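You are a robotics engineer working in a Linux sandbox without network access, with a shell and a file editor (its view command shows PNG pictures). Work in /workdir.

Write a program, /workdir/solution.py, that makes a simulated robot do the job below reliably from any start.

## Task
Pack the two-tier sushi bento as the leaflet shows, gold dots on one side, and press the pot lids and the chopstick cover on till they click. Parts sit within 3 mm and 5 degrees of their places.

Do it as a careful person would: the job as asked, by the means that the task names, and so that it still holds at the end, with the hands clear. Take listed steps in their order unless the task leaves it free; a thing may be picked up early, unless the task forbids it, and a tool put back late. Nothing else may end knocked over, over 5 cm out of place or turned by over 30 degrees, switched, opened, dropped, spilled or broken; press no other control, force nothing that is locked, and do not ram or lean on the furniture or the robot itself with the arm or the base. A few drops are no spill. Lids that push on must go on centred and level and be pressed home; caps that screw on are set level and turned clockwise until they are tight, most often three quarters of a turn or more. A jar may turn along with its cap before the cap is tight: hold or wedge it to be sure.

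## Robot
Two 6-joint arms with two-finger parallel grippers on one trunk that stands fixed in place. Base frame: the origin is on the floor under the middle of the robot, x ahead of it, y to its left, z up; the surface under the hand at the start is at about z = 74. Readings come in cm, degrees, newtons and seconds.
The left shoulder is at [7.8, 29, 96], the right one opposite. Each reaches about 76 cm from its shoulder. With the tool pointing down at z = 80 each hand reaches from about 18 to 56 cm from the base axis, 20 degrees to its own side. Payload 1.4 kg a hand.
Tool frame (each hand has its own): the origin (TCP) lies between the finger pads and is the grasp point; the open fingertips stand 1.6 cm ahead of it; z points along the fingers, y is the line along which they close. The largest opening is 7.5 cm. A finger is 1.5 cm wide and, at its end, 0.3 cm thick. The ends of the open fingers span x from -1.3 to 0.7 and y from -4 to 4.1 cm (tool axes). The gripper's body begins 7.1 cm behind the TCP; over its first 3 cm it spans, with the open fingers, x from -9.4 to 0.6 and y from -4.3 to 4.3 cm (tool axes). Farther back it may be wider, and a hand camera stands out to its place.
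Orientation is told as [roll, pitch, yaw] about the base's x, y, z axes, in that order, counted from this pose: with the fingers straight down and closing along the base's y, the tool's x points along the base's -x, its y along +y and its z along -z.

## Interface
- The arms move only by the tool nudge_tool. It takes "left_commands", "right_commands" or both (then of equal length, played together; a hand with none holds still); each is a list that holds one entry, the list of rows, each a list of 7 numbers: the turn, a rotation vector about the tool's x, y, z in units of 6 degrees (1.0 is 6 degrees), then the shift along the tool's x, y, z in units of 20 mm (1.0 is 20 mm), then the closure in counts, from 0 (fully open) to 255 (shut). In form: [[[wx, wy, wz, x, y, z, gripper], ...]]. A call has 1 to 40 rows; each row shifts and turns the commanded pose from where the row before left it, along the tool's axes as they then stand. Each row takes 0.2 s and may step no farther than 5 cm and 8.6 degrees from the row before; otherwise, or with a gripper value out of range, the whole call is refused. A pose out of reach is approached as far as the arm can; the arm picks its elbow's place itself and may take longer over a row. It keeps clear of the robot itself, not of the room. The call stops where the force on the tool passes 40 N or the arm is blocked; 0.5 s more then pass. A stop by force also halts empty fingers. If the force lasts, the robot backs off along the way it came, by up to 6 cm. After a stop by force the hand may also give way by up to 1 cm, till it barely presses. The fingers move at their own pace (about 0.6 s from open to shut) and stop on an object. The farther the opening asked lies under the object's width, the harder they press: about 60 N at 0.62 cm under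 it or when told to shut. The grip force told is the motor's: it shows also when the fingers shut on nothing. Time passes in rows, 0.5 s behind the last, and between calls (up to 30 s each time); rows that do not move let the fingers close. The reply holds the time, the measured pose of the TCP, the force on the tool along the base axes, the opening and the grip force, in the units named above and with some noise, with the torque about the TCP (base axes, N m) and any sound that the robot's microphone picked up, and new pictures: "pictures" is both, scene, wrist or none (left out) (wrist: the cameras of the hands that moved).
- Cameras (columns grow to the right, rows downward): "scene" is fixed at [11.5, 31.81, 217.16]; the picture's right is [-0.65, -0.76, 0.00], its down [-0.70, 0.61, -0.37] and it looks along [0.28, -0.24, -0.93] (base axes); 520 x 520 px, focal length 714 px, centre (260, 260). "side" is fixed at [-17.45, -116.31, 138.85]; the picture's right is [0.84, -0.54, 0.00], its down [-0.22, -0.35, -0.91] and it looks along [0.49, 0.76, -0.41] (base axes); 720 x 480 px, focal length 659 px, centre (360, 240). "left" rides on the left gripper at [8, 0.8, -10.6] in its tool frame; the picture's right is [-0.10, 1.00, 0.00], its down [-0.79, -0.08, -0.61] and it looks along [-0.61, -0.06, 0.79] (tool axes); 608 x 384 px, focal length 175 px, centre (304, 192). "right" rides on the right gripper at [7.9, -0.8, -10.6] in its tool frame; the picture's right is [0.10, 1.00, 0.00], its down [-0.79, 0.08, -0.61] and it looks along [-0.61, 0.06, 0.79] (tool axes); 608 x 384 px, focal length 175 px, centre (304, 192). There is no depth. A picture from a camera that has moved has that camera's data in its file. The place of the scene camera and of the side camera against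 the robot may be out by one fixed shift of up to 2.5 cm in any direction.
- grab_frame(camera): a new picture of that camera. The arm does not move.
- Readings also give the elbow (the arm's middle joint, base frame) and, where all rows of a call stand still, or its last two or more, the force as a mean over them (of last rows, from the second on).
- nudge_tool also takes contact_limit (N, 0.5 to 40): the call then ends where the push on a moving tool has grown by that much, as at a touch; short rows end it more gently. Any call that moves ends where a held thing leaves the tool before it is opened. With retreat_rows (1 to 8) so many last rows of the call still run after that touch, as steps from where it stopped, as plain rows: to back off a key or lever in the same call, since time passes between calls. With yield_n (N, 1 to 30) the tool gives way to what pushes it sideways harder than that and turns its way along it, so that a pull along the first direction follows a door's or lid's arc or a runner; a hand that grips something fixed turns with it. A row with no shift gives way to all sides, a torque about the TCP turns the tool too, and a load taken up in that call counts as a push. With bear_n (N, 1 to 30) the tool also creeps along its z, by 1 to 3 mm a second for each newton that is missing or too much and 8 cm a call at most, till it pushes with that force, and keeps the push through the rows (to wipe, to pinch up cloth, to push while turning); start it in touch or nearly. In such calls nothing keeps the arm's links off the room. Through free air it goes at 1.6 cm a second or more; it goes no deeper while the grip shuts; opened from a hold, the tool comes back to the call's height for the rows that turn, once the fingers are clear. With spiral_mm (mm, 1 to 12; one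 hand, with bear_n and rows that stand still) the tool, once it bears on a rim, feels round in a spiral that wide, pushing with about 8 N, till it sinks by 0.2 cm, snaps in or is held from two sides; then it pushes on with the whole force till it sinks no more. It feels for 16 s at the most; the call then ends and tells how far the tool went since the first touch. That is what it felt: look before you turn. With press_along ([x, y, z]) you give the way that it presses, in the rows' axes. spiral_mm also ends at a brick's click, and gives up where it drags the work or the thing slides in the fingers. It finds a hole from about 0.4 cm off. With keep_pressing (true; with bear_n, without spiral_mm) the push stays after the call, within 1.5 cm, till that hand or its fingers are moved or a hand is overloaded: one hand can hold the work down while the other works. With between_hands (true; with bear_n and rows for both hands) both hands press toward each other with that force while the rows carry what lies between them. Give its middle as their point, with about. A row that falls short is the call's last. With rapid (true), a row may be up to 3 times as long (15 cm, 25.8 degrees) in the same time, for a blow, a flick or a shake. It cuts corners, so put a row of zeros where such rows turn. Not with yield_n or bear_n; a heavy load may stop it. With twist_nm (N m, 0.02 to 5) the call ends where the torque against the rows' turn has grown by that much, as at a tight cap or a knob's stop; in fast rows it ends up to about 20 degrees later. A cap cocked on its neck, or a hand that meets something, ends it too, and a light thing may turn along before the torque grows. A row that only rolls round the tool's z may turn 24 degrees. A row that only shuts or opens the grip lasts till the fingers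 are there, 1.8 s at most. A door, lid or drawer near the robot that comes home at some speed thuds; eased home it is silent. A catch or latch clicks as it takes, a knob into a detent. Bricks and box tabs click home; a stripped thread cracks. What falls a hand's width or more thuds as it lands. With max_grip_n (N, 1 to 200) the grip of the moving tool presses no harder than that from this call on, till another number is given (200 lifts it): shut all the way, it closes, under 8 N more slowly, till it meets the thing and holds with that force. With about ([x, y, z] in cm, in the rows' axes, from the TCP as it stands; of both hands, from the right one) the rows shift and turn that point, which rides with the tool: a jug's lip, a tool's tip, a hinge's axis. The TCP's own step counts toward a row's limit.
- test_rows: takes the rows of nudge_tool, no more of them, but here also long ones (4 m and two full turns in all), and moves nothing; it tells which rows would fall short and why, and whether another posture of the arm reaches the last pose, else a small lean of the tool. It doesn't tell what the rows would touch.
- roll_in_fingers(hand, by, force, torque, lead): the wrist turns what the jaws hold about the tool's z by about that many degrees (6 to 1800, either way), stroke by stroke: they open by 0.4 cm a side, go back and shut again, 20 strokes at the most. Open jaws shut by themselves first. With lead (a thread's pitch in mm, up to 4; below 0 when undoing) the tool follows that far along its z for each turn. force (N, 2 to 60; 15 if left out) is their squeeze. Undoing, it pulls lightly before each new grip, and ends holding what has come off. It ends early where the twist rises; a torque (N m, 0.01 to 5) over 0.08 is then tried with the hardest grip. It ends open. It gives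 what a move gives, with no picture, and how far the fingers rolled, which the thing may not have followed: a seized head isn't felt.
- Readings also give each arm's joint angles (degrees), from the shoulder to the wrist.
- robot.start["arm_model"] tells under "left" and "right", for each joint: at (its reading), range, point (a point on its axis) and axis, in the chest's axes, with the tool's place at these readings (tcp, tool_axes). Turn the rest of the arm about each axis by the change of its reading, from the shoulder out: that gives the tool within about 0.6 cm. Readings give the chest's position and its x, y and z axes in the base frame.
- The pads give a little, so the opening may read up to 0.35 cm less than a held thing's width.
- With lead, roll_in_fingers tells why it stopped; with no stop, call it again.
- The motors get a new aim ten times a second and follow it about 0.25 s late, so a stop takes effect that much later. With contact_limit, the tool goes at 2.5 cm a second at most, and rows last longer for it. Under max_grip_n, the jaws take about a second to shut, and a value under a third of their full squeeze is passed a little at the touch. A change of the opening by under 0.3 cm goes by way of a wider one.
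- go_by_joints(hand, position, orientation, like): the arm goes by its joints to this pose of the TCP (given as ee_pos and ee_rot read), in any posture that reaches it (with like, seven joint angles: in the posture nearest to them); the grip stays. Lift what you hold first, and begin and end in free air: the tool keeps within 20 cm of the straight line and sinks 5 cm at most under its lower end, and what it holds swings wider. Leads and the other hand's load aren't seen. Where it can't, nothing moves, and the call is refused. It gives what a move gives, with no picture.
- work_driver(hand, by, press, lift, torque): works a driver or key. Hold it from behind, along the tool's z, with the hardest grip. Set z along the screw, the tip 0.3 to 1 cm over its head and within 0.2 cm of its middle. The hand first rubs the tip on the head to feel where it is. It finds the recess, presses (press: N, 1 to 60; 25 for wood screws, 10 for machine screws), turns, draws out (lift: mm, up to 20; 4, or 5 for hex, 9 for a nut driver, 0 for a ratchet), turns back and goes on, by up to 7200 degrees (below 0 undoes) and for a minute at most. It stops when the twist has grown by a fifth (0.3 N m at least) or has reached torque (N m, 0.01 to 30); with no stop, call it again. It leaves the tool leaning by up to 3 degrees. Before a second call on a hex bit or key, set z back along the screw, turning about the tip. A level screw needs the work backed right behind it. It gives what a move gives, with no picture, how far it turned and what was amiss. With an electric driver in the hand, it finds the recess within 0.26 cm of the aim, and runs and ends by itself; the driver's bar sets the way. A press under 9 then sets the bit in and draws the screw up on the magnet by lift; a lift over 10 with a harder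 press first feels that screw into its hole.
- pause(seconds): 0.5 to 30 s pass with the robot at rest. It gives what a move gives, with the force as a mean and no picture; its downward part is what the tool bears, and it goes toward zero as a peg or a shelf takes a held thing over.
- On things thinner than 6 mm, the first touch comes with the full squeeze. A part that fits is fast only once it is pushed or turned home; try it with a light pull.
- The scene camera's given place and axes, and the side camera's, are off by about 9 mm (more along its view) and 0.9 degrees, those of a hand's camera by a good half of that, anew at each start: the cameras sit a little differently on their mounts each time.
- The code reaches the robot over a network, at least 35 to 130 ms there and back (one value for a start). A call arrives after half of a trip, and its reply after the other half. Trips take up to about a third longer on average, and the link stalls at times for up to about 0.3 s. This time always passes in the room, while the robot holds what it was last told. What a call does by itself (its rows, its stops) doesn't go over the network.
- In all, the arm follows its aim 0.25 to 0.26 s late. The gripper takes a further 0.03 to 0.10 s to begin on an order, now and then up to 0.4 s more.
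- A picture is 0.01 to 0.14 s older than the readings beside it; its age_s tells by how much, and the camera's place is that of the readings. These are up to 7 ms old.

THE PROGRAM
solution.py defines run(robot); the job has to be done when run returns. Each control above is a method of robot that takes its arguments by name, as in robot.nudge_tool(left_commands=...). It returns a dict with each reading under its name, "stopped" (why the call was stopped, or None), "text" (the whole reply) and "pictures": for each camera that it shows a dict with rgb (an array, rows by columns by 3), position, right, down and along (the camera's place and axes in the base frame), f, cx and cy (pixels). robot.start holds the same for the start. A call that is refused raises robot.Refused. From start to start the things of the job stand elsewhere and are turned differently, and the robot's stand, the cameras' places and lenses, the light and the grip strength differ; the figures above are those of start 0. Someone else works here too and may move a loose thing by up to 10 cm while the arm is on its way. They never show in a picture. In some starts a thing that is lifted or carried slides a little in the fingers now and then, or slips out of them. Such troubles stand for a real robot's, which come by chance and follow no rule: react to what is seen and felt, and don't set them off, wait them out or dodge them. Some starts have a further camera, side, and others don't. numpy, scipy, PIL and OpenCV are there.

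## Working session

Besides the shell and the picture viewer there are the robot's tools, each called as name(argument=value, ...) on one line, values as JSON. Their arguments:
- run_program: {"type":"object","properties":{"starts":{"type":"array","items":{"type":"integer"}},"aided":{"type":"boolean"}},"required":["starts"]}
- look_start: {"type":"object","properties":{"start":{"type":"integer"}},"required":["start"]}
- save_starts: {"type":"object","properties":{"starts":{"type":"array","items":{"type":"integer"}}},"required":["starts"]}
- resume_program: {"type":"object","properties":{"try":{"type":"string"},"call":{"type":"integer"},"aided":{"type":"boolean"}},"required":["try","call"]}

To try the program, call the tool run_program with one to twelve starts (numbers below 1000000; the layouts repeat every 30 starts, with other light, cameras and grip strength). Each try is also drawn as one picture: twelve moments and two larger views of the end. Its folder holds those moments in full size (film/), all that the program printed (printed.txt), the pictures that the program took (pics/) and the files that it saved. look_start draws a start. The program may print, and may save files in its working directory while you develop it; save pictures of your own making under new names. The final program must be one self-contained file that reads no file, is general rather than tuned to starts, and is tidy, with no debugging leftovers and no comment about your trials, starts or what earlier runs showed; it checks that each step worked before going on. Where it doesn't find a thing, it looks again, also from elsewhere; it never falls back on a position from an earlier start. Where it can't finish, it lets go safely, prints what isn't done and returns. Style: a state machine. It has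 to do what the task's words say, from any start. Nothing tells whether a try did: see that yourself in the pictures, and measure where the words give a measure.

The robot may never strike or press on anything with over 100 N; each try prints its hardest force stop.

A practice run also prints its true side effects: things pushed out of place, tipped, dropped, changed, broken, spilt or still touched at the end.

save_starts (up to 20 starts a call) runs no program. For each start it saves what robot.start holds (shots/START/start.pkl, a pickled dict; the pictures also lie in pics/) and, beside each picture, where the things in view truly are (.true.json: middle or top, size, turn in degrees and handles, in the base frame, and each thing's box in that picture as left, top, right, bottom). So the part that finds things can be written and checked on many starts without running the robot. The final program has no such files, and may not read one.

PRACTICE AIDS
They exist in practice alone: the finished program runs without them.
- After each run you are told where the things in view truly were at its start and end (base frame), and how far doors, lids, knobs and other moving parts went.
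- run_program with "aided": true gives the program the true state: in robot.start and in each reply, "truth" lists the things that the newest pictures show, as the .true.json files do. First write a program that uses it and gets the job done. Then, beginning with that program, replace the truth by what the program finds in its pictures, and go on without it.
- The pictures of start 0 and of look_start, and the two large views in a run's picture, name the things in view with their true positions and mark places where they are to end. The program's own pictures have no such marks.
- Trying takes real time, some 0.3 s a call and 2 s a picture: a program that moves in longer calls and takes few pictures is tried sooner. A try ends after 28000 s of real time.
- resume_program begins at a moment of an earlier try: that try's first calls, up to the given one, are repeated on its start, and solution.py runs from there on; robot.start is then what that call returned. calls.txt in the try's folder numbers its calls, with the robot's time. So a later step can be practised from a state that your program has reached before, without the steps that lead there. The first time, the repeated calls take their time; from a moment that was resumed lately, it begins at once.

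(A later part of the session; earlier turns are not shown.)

```bash
cd /workdir && ls && wc -l m/*.py && cat m/e_arm.py
```

```text
acc.py
bak
build.py
cal.py
ck.py
col1.py
col2.py
crop.py
dev.py
e1.py
e2.py
e3.py
ed.py
far.py
feas.py
feas2.py
fing.py
fit0.py
fit1.py
fit2.py
hand1.py
hyst.py
jm.py
jm2.py
jm3.py
kin0.py
kin1.py
kin2.py
kin3.py
leaf.py
leaf2.py
leaf3.py
leaf4.py
leaf5.py
leaf6.py
leaf7.py
leaf8.py
lg.py
lib.py
m
meas0.py
meas1.py
meas1b.py
meas2.py
meas3.py
meas4.py
meas5.py
meas6.py
one.py
pics
prof.py
q1.py
q2.py
q3.py
q4.py
q5.py
q6.py
q7.py
rep.py
rp.py
rr.py
runs
sc1.py
shots
solution.py
src
st.py
start0
stiff.py
sv.py
t1.py
tl.py
util.py
v
x_cam.py
x_dither.py
x_last.py
x_short.py
x_skip.py
   243 m/a_geometry.py
   233 m/b_parts.py
   289 m/c_vision.py
   256 m/d_world.py
   199 m/e_arm.py
   156 m/f_sight.py
   397 m/g_space.py
   470 m/h_task.py
  2243 total


# ------------------------------------------------------------------------------------- the arms

# Joint angles at which an arm is out of the overhead camera's view, and out of the other arm's way.
ASIDE = np.array([-85, -20, 105, 85, 0, 0])
REST = {'right': ASIDE, 'left': np.array([12, -35, 112, 88, 0, 0])}


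class Trouble(Exception):
    """Something did not go as planned."""


def camera_pose(picture):
    pose = shift(*picture['position'])
    pose[:3, :3] = Rotation.from_matrix(np.array([picture[axis] for axis in ('right', 'down', 'along')]).T).as_matrix()
    return pose


def miss(pose, goal):
    """How far a pose is from a goal: sideways, upward and in degrees."""
    offset = pose[:3, 3] - goal[:3, 3]
    return norm(offset[:2]), offset[2], norm(step_of(inverse(goal) @ pose)[3:]) / DEG


class Arm:
    """One arm with its hand and camera. Poses are true ones, as far as the model knows them; aim is
    the commanded pose, which the soft joints trail: by sag in free air, and by their friction."""

    def __init__(self, robot, model, side):
        self.robot, self.side = robot, side
        self.foot = (6.0, 30.0 if side == 'left' else -30.0)
        self.tool = Tool(model, self.foot)
        self.take(robot.start)
        self.aim, self.opening = self.tool.reading, WIDEST
        mount = inverse(self.aim) @ camera_pose(robot.start['pictures'][side])
        self.camera = Node(model, self.tool, mount, spread(0.3, 0.6, 0.5, 0.5))
        self.gain, self.held, self.clicks = None, None, 0
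        self.sag, self.friction = np.zeros(6), np.zeros(6)

    def take(self, reply):
        pose = shift(*reply[self.side + '_ee_pos'])
        pose[:3, :3] = Rotation.from_euler('xyz', reply[self.side + '_ee_rot'], degrees=True).as_matrix()
        self.tool.read(pose @ DOWN)
        self.reply, self.width = reply, reply[self.side + '_width']

    def pose(self):
        return self.tool.world()

    def bearing(self, point):
        return math.degrees(math.atan2(point[1] - self.foot[1], point[0] - self.foot[0]))

    def play(self, aims, hold=1, **options):
        """Commands these poses in turn, and holds the last for some rows. Tells why it stopped, if it did."""
        way, closure = [self.aim], float(np.clip(255 * (1 - self.opening / WIDEST), 0, 255))
        for aim in aims:
            step = step_of(inverse(way[-1]) @ aim)
            count = math.ceil(max(norm(step[:3]) / 4.5, norm(step[3:]) / (8 * DEG), 1))
            way += [way[-1] @ pose_of(step * (k + 1) / count) for k in range(count)]
        way += [way[-1]] * hold
        for change in np.diff(backward(self.foot, np.array(way)), axis=0):
            self.friction = np.clip(self.friction + change, -JOINT_FRICTION, JOINT_FRICTION)
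        steps = [step_of(inverse(a) @ b) for a, b in zip(way, way[1:])]
        rows = [[*map(float, step[3:] / (6 * DEG)), *map(float, step[:3] / 2), closure] for step in steps]
        for first in range(0, len(rows), 40):
            self.take(self.robot.nudge_tool(**{self.side + '_commands': [rows[first:first + 40]]}, **options))
            self.clicks += sum(str(self.reply.get('heard')).count(sound) for sound in ('snap', 'click'))
            stopped = self.reply['stopped'] or next((key for key in self.reply if 'out of reach' in key), None)
            self.aim = self.tool.reading if stopped else way[min(first + 40, len(rows))]
            if stopped:
                return stopped
        return None

    def move(self, aims, hold=1, **options):
        stopped = self.play(aims, hold, **options)
        if stopped:
            raise Trouble(f'the {self.side} arm stopped: {stopped}')

    def is_free(self):
        """Notes that the hand touches nothing, so that its sag is known."""
        self.sag = backward(self.foot, self.aim) - self.tool.angles - self.friction

    def held_off(self):
        """How far the tool is held off the pose that it would take in free air: sideways and upward."""
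        return miss(self.tool.reading, forward(self.foot, backward(self.foot, self.aim) - self.sag - self.friction)[0])[:2]

    def ease(self):
        """Takes the aim back, so that the arm no longer pushes."""
        step = step_of(inverse(self.aim) @ forward(self.foot, np.clip(self.tool.angles + self.sag, JOINT_LOW, JOINT_HIGH))[0])
        count = math.ceil(norm(step[:3]) + 1)
        self.move([self.aim @ pose_of(step * (k + 1) / count) for k in range(count)])
        self.friction = np.zeros(6)

    def swing(self, waypoints):
        """Goes through free air by way of these joint angles."""
        aims = [self.aim]
        for q in waypoints:
            start = backward(self.foot, aims[-1])
            poses = [forward(self.foot, between)[0] for between in np.linspace(start, q, 7)]
            steps = np.array([step_of(inverse(a) @ b) for a, b in zip(poses, poses[1:])])
            count = math.ceil(6 * max(norm(steps[:, :3]).max() / 3, norm(steps[:, 3:]).max() / (7 * DEG)) + 1e-6)
            aims += [forward(self.foot, between)[0] for between in [*np.linspace(start, q, count + 1)[1:], q]]
        self.move(aims[1:], 0)
        log('  swing', self.side, len(aims), self.tool.angles, 'lead', self.aim[:3, 3] - self.tool.reading[:3, 3])  #D
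        aside, above, _ = miss(self.tool.reading, self.aim)
        load = 1.0 if self.held and self.held.kind.large else 0.0
        if aside > 2 + load or not -2.2 - load < above < 2 or any('leant on' in key for key in self.reply):
            self.ease()
            if norm(miss(self.tool.reading, self.aim)[:2]) > 2:
                self.aim = self.tool.reading
            raise Trouble(f'the {self.side} hand is held back')
        self.is_free()

    def line(self, pose, pace):
        """The aims that take the tool straight to a pose, with the aim as far ahead as it is now;
        joints that turn back first have their friction taken up."""
        end = self.tool.reading_for(pose) @ inverse(self.tool.reading) @ self.aim
        step = step_of(inverse(self.aim) @ end)
        if norm(step[3:]) > 25 * DEG:
            raise Trouble(f'the {self.side} hand would have to turn close to things')
        count = math.ceil(max(norm(step[:3]) / pace, norm(step[3:]) / (4 * DEG)) + 1e-6)
        angles = backward(self.foot, np.array([self.aim @ pose_of(step * (k + 1) / count) for k in range(count)]))
        change = angles[-1] - backward(self.foot, self.aim)
        angles += (np.abs(change) > 0.25) * (JOINT_FRICTION * np.sign(change) - self.friction)
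        return [forward(self.foot, q)[0] for q in np.clip(angles, JOINT_LOW, JOINT_HIGH)]

    def slide(self, pose, pace=1.0):
        self.move(self.line(pose, pace))

    def settle(self, pose, sideways=0.05, upward=0.1):
        """Corrects the aim till the tool is at the pose, as near as friction allows. Tells whether its way was free."""
        for _ in range(7):
            aside, above, turned = miss(self.pose(), pose)
            log('    settle', step_of(inverse(pose) @ self.pose()) * [1, 1, 1, 57, 57, 57], self.aim[:3, 3] - self.tool.reading[:3, 3])  #D
            if aside < sideways and abs(above) < upward and turned < 8 * sideways:
                break
            self.slide(pose)
            if norm(self.held_off()) > 1.2:
                log('    settle held back', self.aim[:3, 3] - self.tool.reading[:3, 3])  #D
                self.ease()
                return False
        return True

    def rise(self, height):
        """Goes straight up by this much."""
        start = self.pose()
        for goal in (0.8, height, height):
            if miss(self.pose(), start)[1] < goal - 0.4:
                self.slide(shift(z=goal) @ start, 0.5)
                log('    rise', (self.pose() - start)[:3, 3])  #D

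    def descend(self, pose, height, stride=0.6):
        """Goes down over a pose till it is that high above it, or meets something. Tells whether it got there."""
        above, forces = miss(self.pose(), pose)[1], [self.reply[self.side + '_force'][2]]
        for _ in range(8 + 2 * abs(int((above - height) / stride))):
            if above < height + 0.15:
                return True
            goal = max(above - stride, height)
            self.slide(shift(z=goal) @ pose, 0.4)
            before, above, (aside, held) = above, miss(self.pose(), pose)[1], self.held_off()
            forces.append(self.reply[self.side + '_force'][2])
            log('    descend %.2f aside %.2f held %.2f %.2f' % (above, miss(self.pose(), pose)[0], aside, held), self.reply[self.side + '_force'])  #D
            if max(aside, held) > 1.4 or (before - above < stride / 2 and held > 0.7 and forces[-1] > np.median(forces[:-1]) + 2.5):
                break
            if above < goal + 0.05 and math.hypot(aside, held) < 0.4:
                self.is_free()
        self.ease()
        return False

    def push(self, point, force, travel):
        """Pushes straight down at a point of the tool, harder and harder, till something clicks, the force
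        is reached or the tool has gone that far; then eases off."""
        clicks, start = self.clicks, self.pose()
        for load in np.arange(4, force + 1, 3):
            at = place(self.tool.reading, point[None])[0]
            torques = forward(self.foot, self.tool.angles)[1].T @ np.r_[-UP, np.cross(at, -UP)] * load
            aim = forward(self.foot, self.tool.angles + torques / JOINT_STIFFNESS)[0]
            self.move([self.aim @ pose_of(step_of(inverse(self.aim) @ aim) / 2), aim])
            log('    push', load, (self.pose() - start)[:3, 3], self.reply[self.side + '_force'], self.reply[self.side + '_moment'], self.clicks)  #D
            if self.clicks > clicks or miss(self.pose(), start)[1] < -travel or miss(self.pose(), start)[0] > 0.8:
                break
        self.ease()

    def open(self, opening):
        self.opening = min(opening, WIDEST)
        self.move([], 3)

    def shut(self, squeeze):
        self.opening = 0.0
        self.move([], 6, max_grip_n=squeeze)

    def picture(self):
        self.move([], 1, pictures='wrist')
        return self.reply['pictures'][self.side]

    def view(self, picture):
        view = View(picture, self.gain, self.camera.world())
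        hide_gripper(view, inverse(self.camera.pose), self.width)
        return view
```

```bash
cd /workdir && cat m/h_task.py
```

```text
# -------------------------------------------------------------------------------------- the job

# A step puts a part of some kind on its seat in the frame of the host, through close fits that begin at
# some height over the seat and have so much play along its x and y. A part with a push is pressed on till it clicks.
Step = namedtuple('Step', 'kind host seat gates push', defaults=((), 0.0))
Gate = namedtuple('Gate', 'height play')
# A move takes a part to a seat; with no host, that is a free spot from where another move can take it on.
Move = namedtuple('Move', 'cost arm grasp host seat')

UPPER_FLOOR = FOOT + FLOOR
SLOT, RIM, RING = [Gate(3.8, (0.3, 0)), Gate(2.85, (0, 0.09))], [Gate(FOOT, (0.1, 0.1))], [Gate(0.5, (0.15, 0.15))]
STEPS = [
    *(Step(DIVIDER, BLACK_TIER, upright(x, 0, FLOOR, 90), SLOT) for x in (SLOT_X, -SLOT_X)),
    *(Step(MAKI[filling], BLACK_TIER, shift(x, y, FLOOR))
      for filling, x in (('carrot', -CELL_X), ('avocado', 0), ('cabbage', CELL_X)) for y in (ROW_Y, -ROW_Y)),
    Step(RED_TIER, BLACK_TIER, shift(z=TIER_HEIGHT - FOOT), RIM),
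    Step(DIVIDER, RED_TIER, upright(SLOT_X, 0, UPPER_FLOOR, 90), SLOT),
    Step(CHILLI_POT, RED_TIER, shift(CELL_X, ROW_Y, UPPER_FLOOR), RING),
    Step(PEANUT_POT, RED_TIER, shift(CELL_X, -ROW_Y, UPPER_FLOOR), RING),
    *(Step(POT_LID, pot, shift(z=1.6), [Gate(0.6, (0.12, 0.12))], 25) for pot in (CHILLI_POT, PEANUT_POT)),
    Step(ROLL, RED_TIER, shift(-6.3, 0, UPPER_FLOOR)),
    Step(BALL, RED_TIER, shift(-0.6, 0, UPPER_FLOOR)),
    Step(LID, RED_TIER, shift(z=TIER_HEIGHT), RIM),
    *(Step(CHOPSTICK, LID, shift(0, y, CRADLE_BED), [Gate(0.9, (0, 0.2))]) for y in (CRADLE_Y, -CRADLE_Y)),
    Step(COVER, LID, shift(z=PLATE_TOP), [Gate(1.5, (0.15, 0.15))], 34),
]
KINDS = [step.kind for step in STEPS]
NUDGES = np.array([(1, 0), (-1, 0), (0, 1), (0, -1), (1, 1), (-1, -1), (1, -1), (-1, 1), (2, 0), (-2, 0), (0, 2), (0, -2)])
PATIENCE = 8


class State(Enum):
    SURVEY = auto()
    CHOOSE = auto()
    SEARCH = auto()
    LOCATE = auto()
    PLAN = auto()
    DRAW_NEARER = auto()
    APPROACH = auto()
    GRASP = auto()
    CARRY = auto()
    SET_DOWN = auto()
    LAY_ASIDE = auto()
    RELEASE = auto()
    PRESS = auto()
    CHECK = auto()
    INSPECT = auto()
    RECOVER = auto()
    PUT_BACK = auto()
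    FINISH = auto()
    DONE = auto()


class Job:
    """The state machine. Each state is a method that returns the next state."""

    def __init__(self, robot):
        self.robot, self.space = robot, Workspace(robot)
        self.model = self.space.model
        self.placed, self.uncovered = [None] * len(STEPS), []
        self.troubles, self.redone = [[] for _ in STEPS], [0] * len(STEPS)
        self.index, self.part, self.move, self.origin, self.clicks = 0, None, None, None, 0

    def run(self, state):
        while state is not State.DONE:
            state = checkpoint(self, state)  #D
            try:
                state = getattr(self, state.name.lower())()
            except (Trouble, self.robot.Refused, np.linalg.LinAlgError) as trouble:
                log('TROUBLE', trouble)  #D
                state = self.after(state, trouble)
        if not all(self.placed):
            print('Not done:', ', '.join(step.kind.name for step, part in zip(STEPS, self.placed) if not part))
            print('Because', self.troubles[self.index][-1])

    def after(self, state, trouble):
        """The state that follows some trouble."""
        self.troubles[self.index].append(str(trouble))
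        if not self.given_up():
            return State.SURVEY if state is State.SURVEY else State.RECOVER
        if state is State.FINISH:
            return State.DONE
        return State.PUT_BACK if state is not State.PUT_BACK and self.move and self.move.arm.held else State.FINISH

    def given_up(self):
        return len(self.troubles[self.index]) > PATIENCE or self.redone[self.index] > 4

    @property
    def step(self):
        return STEPS[self.index]

    def parts(self, kind):
        return [part for part in self.model.parts if part.kind is kind]

    def seat(self, step):
        return self.parts(step.host)[0].world() @ step.seat

    def goal(self, offset=(0, 0)):
        """Where the present move is to leave the part."""
        return nearest_turn(self.part.kind.period, self.seat(self.step) @ shift(*offset), self.part.world())

    def grip(self):
        """Where the tool has to be to grasp the part."""
        grasp = self.move.grasp.reaching()
        return nearest_turn(self.part.kind.period, grasp.basis(self.part), self.move.arm.pose() @ inverse(grasp.pose)) @ grasp.pose

    def holding(self):
        """Whether the fingers stand as wide as the part."""
        return max(self.move.grasp.width - 0.6, 0.1) < self.move.arm.width < self.move.grasp.width + 0.6

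    def sits(self, index, within):
        """Measures by sight whether the part of a step sits in its place."""
        step, part = STEPS[index], self.placed[index]
        host = self.parts(step.host)[0]
        if not (self.space.oversee if host.kind.mark and not part.kind.large else self.space.identify)(part, host):
            return False
        seat = nearest_turn(part.kind.period, self.seat(step), part.world())
        log('CHECK', part, step_of(inverse(seat) @ part.world()) * [1, 1, 1, 57, 57, 57])  #D
        above, lean = (0.3, 1.5) if part.kind.large else (0.8, 12) if part.kind is DIVIDER else (0.35, 6)
        if abs(miss(part.world(), seat)[1]) > above or lean_of(part.world()) > lean:
            return False
        self.model.lay_flat(part, host, step.seat)
        aside, _, turned = miss(part.world(), nearest_turn(part.kind.period, self.seat(step), part.world()))
        log('  flat', step_of(inverse(self.seat(step)) @ part.world())[:2], '%.2f %.1f' % (aside, turned))  #D
        compare(self.space, [part, host])  #D
        return aside < (0.6 if part.kind is DIVIDER else 0.45 if step.gates else within) and turned < 18 * within

    def undo(self, index):
        """Marks a step as still to be done."""
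        self.index, self.placed[index] = index, None
        self.redone[index] += 1
        if self.given_up():
            raise Trouble(f'the {self.step.kind.name} does not stay in its place')

    # States

    def survey(self):
        """Finds everything from above, and learns the errors of arms and cameras."""
        space = self.space
        space.look_from_above()
        self.model.parts.clear()
        space.find(LEAFLET, 1, [space.scene])
        dark = space.add(BLACK_TIER, min(space.candidates(LID, [space.scene], 2), key=lambda hit: abs(hit.y)))
        space.calibrate(space.right, dark, (BLACK_TIER, LID))
        space.register(dark)
        for kind in (LID if dark.kind is BLACK_TIER else BLACK_TIER, RED_TIER, COVER):
            for part in space.find(kind, 1, [space.scene] + space.recent):
                space.register(part)
        space.complete(KINDS)
        snap(space, space.scene, space.overhead, [], [])  #D
        space.calibrate(space.left, dark, (dark.kind,))
        if not any(map(space.identify, self.parts(BLACK_TIER))):
            raise Trouble('the black tier is not to be found')
        return State.CHOOSE

    def choose(self):
        """Takes up the first step that is not done, with the part for it that lies nearest to its seat."""
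        if all(self.placed):
            return State.FINISH
        self.index = self.placed.index(None)
        if self.step.kind.large and self.uncovered:
            return State.INSPECT
        loose = [part for part in self.parts(self.step.kind) if part not in self.placed]
        if not loose:
            return State.SEARCH
        self.part = min(loose, key=lambda part: miss(part.world(), self.seat(self.step))[0])
        return State.LOCATE

    def search(self):
        """Looks all over the table for a part that is not where it was."""
        self.part = self.space.seek(self.step.kind)
        if not self.part:
            raise Trouble(f'the {self.step.kind.name} is not to be found')
        return State.PLAN

    def locate(self):
        if not self.space.confirm(self.part):
            raise Trouble(f'the {self.part} is not where it was')
        return State.PLAN

    def plan(self):
        """Chooses the arm and the grasp, and a spot to set the part down on the way if one move will not do."""
        space, part, seat = self.space, self.part, self.seat(self.step)
        moves, detour = [], 20 if part.kind is DIVIDER else 8 if part.kind.large else 2.5
        for arm in space.arms:
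            cost, grasp = space.best_grasp(arm, part, None, seat, True)
            moves.append(Move(cost, arm, grasp, self.parts(self.step.host)[0], self.step.seat))
        self.move = min(moves, key=lambda move: move.cost)
        if self.move.cost > detour + 1.5:
            for spot in space.free_spots(part, seat):
                onward = detour + min(space.best_grasp(arm, part, spot, seat, True, self.move.cost)[0] for arm in space.arms)
                for arm in space.arms:
                    cost, grasp = space.best_grasp(arm, part, None, spot, False, self.move.cost - onward)
                    if cost + onward < self.move.cost:
                        self.move = Move(cost + onward, arm, grasp, None, spot)
        if self.move.grasp is None:
            return State.DRAW_NEARER
        log('move', part, self.move.arm.side, '%.1f' % self.move.cost, self.move.host, step_of(self.move.grasp.pose @ DOWN) * [1, 1, 1, 57, 57, 57])  #D
        return State.APPROACH

    def draw_nearer(self):
        """Drags a part that no grasp reaches a little toward the arm, with the shut fingers on its top."""
        space, part = self.space, self.part
        arm, before = space.nearest_arm(part.world()[:3, 3]), part.world()
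        tool = space.drag_pose(arm, part)
        log('drag', arm.tool.angles_for(tool), step_of(inverse(part.world()) @ tool @ shift(z=FINGERTIP))[:3])  #D
        space.lift(arm)
        arm.shut(20)
        space.travel(arm, shift(z=3.5) @ tool)
        for height in (1.5, -1.0):
            space.look(arm, part)
            tool = space.drag_pose(arm, part)
            arm.settle(shift(z=miss(arm.pose(), tool)[1]) @ tool, 0.2, 0.5)
            arm.descend(tool, height, 0.4)
        way = np.subtract(arm.foot, tool[:2, 3]) / math.dist(arm.foot, tool[:2, 3])
        for stride in (0, 0.6, 0.6, 0.6):
            arm.slide(shift(*way * stride, arm.held_off()[1] - 0.6) @ arm.pose(), 0.3)
            log('  dragged', arm.pose()[:3, 3], arm.held_off(), arm.reply[arm.side + '_force'])  #D
            compare(space, [part])  #D
        arm.ease()
        arm.rise(2.5)
        part.put(None, shift(*way * 1.5) @ part.world(), rest_spread(part.kind) + spread(0.3, 0, 0, 5))
        if not space.confirm(part) or miss(part.world(), before)[0] < 0.6:
            raise Trouble(f'the {part} does not come nearer')
        return State.PLAN

    def approach(self):
        """Brings the open fingers about the part; where one of them is lower, it comes down well clear of the part."""
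        space, part, (_, arm, grasp, _, _) = self.space, self.part, self.move
        planned = space.effort(arm, part, grasp.basis(part), grasp.reaching(), 1.6)[1]
        if planned is None:
            raise Trouble(f'the {part} is out of reach')
        closing = planned[:3, 1]
        clear = shift(*-1.3 * closing[:2] * closing[2])
        arm.opening = min(grasp.width + 1.6, WIDEST)
        space.travel(arm, space.hover(arm, clear @ planned))
        for height in (min(part.kind.height, 2.5) + 0.3, 0):
            if not space.look(arm, part)[0] or miss(self.grip(), planned)[0] > 2:
                raise Trouble(f'the {part} is not where it was')
            arm.settle(shift(z=miss(arm.pose(), self.grip())[1]) @ clear @ self.grip(), 0.15, 1.0)
            arm.descend(clear @ self.grip(), height)
            if miss(arm.pose(), self.grip())[1] > height + 0.5 + abs(closing[2]):
                raise Trouble(f'the fingers met something on their way to the {part}')
        return State.GRASP

    def grasp(self):
        """Shuts the fingers, lifts the part a little and makes sure that it has come along."""
        space, part, (_, arm, grasp, _, _) = self.space, self.part, self.move
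        space.look(arm, part)
        if not arm.settle(self.grip(), 0.08, 0.15):
            arm.slide(self.grip())
        arm.shut(part.kind.squeeze)
        log('width', arm.width, grasp.width, arm.reply[arm.side + '_gripper_force'], step_of(inverse(self.grip()) @ arm.pose()) * [1, 1, 1, 57, 57, 57])  #D
        if not self.holding():
            raise Trouble(f'the fingers missed the {part}')
        space.take_hold(arm, part, grasp)
        self.origin = arm.pose()
        arm.rise(2.0)
        seen = space.look(arm, part)[0]
        if (seen is False and grasp.width < 1) or not self.holding():
            raise Trouble(f'the {part} has not come along')
        log('in hand', step_of(part.pose @ grasp.pose) * [1, 1, 1, 57, 57, 57])  #D
        return State.CARRY if self.move.host else State.LAY_ASIDE

    def lower_at(self, tool):
        """Sets the held part down on the table with the tool at this pose; tells whether its way was free."""
        space, arm = self.space, self.move.arm
        space.travel(arm, space.hover(arm, tool, 2))
        arm.settle(shift(z=miss(arm.pose(), tool)[1]) @ tool, 0.2, 0.5)
        arm.descend(tool, -1.5, 0.5)
        if not self.holding():
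            raise Trouble(f'the {self.part} is not in the hand')
        return miss(arm.pose(), tool)[1] < 1.0

    def lay_aside(self):
        """Sets the part down on the free spot."""
        space, part, (_, arm, grasp, _, spot) = self.space, self.part, self.move
        tool = space.effort(arm, part, spot, grasp, 0.8)[1]
        if tool is None or not self.lower_at(tool):
            space.spots.append(spot[:2, 3])
            raise Trouble(f'the {part} meets something on its way down')
        space.let_go(arm, None)
        return State.LOCATE

    def carry(self):
        """Takes the part over its seat; a large one stays high, so that it does not hide its host."""
        space, part, (_, arm, grasp, host, seat) = self.space, self.part, self.move
        tool = space.effort(arm, part, host.world() @ seat, grasp._replace(pose=inverse(part.pose)), 0.8)[1]
        if tool is None:
            tool = space.effort(arm, part, host.world() @ seat, grasp, 0.8)[1]
        if tool is None:
            raise Trouble(f'the {part} cannot be set down as it is held')
        space.travel(arm, space.hover(arm, tool, 7 if part.kind.large else 2))
        return State.SET_DOWN

    def watch(self):
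        """Looks at the held part and its host, and tells how far the part is from its goal."""
        seen = self.space.look(self.move.arm, self.part, self.move.host)
        if not self.holding():
            raise Trouble(f'the {self.part} is not in the hand')
        if seen[1] is False:
            raise Trouble(f'the {self.move.host} is not where it was')
        return miss(self.part.world(), self.goal())

    def align(self, offset, height, within):
        """Brings the held part to this height over its seat, by sight; tells whether it got there."""
        arm, part = self.move.arm, self.part
        for _ in range(5):
            self.watch()
            tool = self.goal(offset) @ inverse(part.pose)
            aside, above, turned = miss(part.world(), self.goal(offset))
            log('  align %.2f: %.2f %.2f %.1f' % (height, aside, above, turned))  #D
            error, low = aside + turned * DEG * part.kind.radius / 3, above < height + 0.3
            if error < within and low:
                break
            if error > 0.3 and not low:
                arm.settle(shift(z=above) @ tool, 0.15, 0.5)
            if not arm.descend(tool, height if above < height + 4 else height + 2):
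                return False
            if above < height + 4 and not arm.settle(shift(z=height) @ tool, within * 0.6, 0.15):
                return False
            if error < 2 * within and low:
                break
        return True

    def enter(self, gate, offset):
        """Lowers the held part through a close fit; where it meets an edge it is lifted and tried a little
        aside. Gives the offset at which it went in. A large part hides its host, so it is left on the edge,
        where both can be seen before it is taken up again."""
        arm, part, last = self.move.arm, self.part, gate is self.step.gates[-1]
        nudges = [nudge * gate.play for nudge in NUDGES if (nudge * gate.play != 0).sum() == (nudge != 0).sum()]
        nudges = [0, 0] + (nudges[:8] if self.redone[self.index] or not part.kind.large else [])
        for tries, nudge in enumerate(nudges, 1):
            if self.align(offset + nudge, gate.height + (0.5 if part.kind.radius > 6 else 0.35), 0.1):
                tool = self.goal(offset + nudge) @ inverse(part.pose)
                arm.descend(tool, gate.height - (0.2 if last else 0.55), 0.3)
                if last:
                    arm.descend(tool, -1.0)
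            if last and self.step.push and arm.clicks == self.clicks:
                arm.push(place(part.pose, part.kind.height * UP[None])[0], 10, gate.height + 0.3)
            height = self.watch()[1]
            log('  seated?', offset + nudge, step_of(inverse(self.goal()) @ part.world()) * [1, 1, 1, 57, 57, 57], arm.clicks - self.clicks)  #D
            deep = gate.height - 0.25 if self.step.push or not last else min(gate.height / 2 + 0.03, 0.6)
            if height < deep or (self.step.push and arm.clicks > self.clicks):
                return offset + nudge
            if part.kind.large and tries == len(nudges) and height < gate.height + 0.5:
                return offset + nudge
            arm.rise(max(gate.height - height, 0) + 1.0)
        raise Trouble(f'the {part} does not go in')

    def set_down(self):
        """Lowers the part onto its seat. One that has no close fit there is then slid to its exact place."""
        (_, arm, _, host, seat), part = self.move, self.part
        self.clicks, offset = arm.clicks, np.zeros(2)
        if self.step.gates:
            for gate in self.step.gates:
                offset = self.enter(gate, offset)
            return State.RELEASE
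        if self.align(offset, 0.35, 0.1):
            arm.descend(self.goal() @ inverse(part.pose), -1.0, 0.4)
        height = self.watch()[1]
        log('  seated?', step_of(inverse(self.goal()) @ part.world()) * [1, 1, 1, 57, 57, 57])  #D
        if height > 0.45:
            raise Trouble(f'the {part} meets something on its way down')
        self.model.lay_flat(part, host, seat)
        for _ in range(3):
            aside, _, turned = miss(part.world(), self.goal())
            log('  shove %.2f %.1f' % (aside, turned))  #D
            if aside < 0.1 and turned < 2:
                break
            arm.settle(shift(z=0.05) @ self.goal() @ inverse(part.pose), 0.06, 0.1)
            self.watch()
        return State.RELEASE

    def release(self):
        arm = self.move.arm
        self.space.let_go(arm, self.move.host)
        return State.PRESS if self.step.push and arm.clicks == self.clicks else State.CHECK

    def press(self):
        """Presses the part home with the shut fingers."""
        space, part, arm = self.space, self.part, self.move.arm
        seen = space.identify(part, self.move.host)
        log('before press', step_of(inverse(self.goal()) @ part.world()) * [1, 1, 1, 57, 57, 57])  #D
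        if not seen or miss(part.world(), self.goal())[0] > 0.35:
            return State.CHECK
        for x in (0, 7, -7) if part.kind.large else (0,):
            top = np.array([[x, 0, part.kind.height]])
            tool = space.poke(arm, place(part.world(), top)[0])
            arm.shut(20)
            space.travel(arm, space.hover(arm, tool, 2))
            space.look(arm, self.move.host, part)
            tool = space.poke(arm, place(part.world(), top)[0])
            arm.descend(tool, 0.5)
            arm.settle(shift(z=0.5) @ tool, 0.1, 0.2)
            arm.descend(tool, -1.0, 0.4)
            arm.push(FINGERTIP * UP, self.step.push, 1.5)
            log('pressed', miss(arm.pose(), tool), arm.clicks - self.clicks)  #D
            arm.rise(2.0)
            if arm.clicks > self.clicks:
                break
        return State.CHECK

    def check(self):
        """Accepts the step if its part has clicked, or sits well."""
        self.placed[self.index] = self.part
        if self.step.push:
            self.sits(self.index, 0.27)  #D
            if self.move.arm.clicks == self.clicks:
                self.undo(self.index)
        elif self.sits(self.index, 0.2 if self.redone[self.index] < 2 else 0.27):
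            self.uncovered += [] if self.step.gates else [self.index]
        else:
            self.undo(self.index)
        return State.CHOOSE

    def inspect(self):
        """Makes sure that the parts have stayed in their places, before they are covered."""
        while self.uncovered:
            index = self.uncovered[-1]
            well = self.sits(index, 0.27)
            self.uncovered.pop()
            if not well:
                self.undo(index)
                break
        return State.CHOOSE

    def recover(self):
        """Gets the hands clear, and finds out what has moved."""
        space, arm = self.space, self.move and self.move.arm
        if arm and arm.held and not self.holding():
            seat = self.seat(self.step)
            inside = self.parts(BLACK_TIER)[0].kind.hull.distance(
                place(inverse(self.parts(BLACK_TIER)[0].world()), arm.held.world()[None, :3, 3]) * [1, 1, 0], 1) < 0.5
            space.drop(arm, seat[2, 3] if inside else rest_height(self.part.kind), spread(1.5, 0.5, 8, 15))
            arm.open(self.move.grasp.width + 0.8)
            if space.confirm(self.part):
                return State.PLAN
        elif arm and not arm.held and not arm.opening:
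            arm.open(arm.width + 1.0)
        again = len(self.troubles[self.index]) % 3 == 0 and self.part.kind is not DIVIDER
        if arm and arm.held and (self.part.kind.large or again or not self.move.host):
            return State.PUT_BACK
        space.refresh(KINDS)
        if arm and arm.held:
            if not space.identify(self.move.host):
                raise Trouble(f'the {self.move.host} is not to be found')
            return State.CARRY
        return State.CHOOSE

    def put_back(self):
        """Lays the held part down where it was taken from."""
        self.lower_at(self.origin)
        self.space.let_go(self.move.arm, None)
        return State.FINISH if self.given_up() else State.LOCATE

    def finish(self):
        """Takes the hands clear; what one still holds is first lowered till it rests."""
        for arm in self.space.arms:
            if arm.held:
                arm.descend(arm.pose(), TABLE - arm.held.world()[2, 3] - 0.5)
                self.space.let_go(arm, None)
            self.space.park(arm)
        return State.DONE


def run(robot):
    Job(robot).run(State.SURVEY)
```

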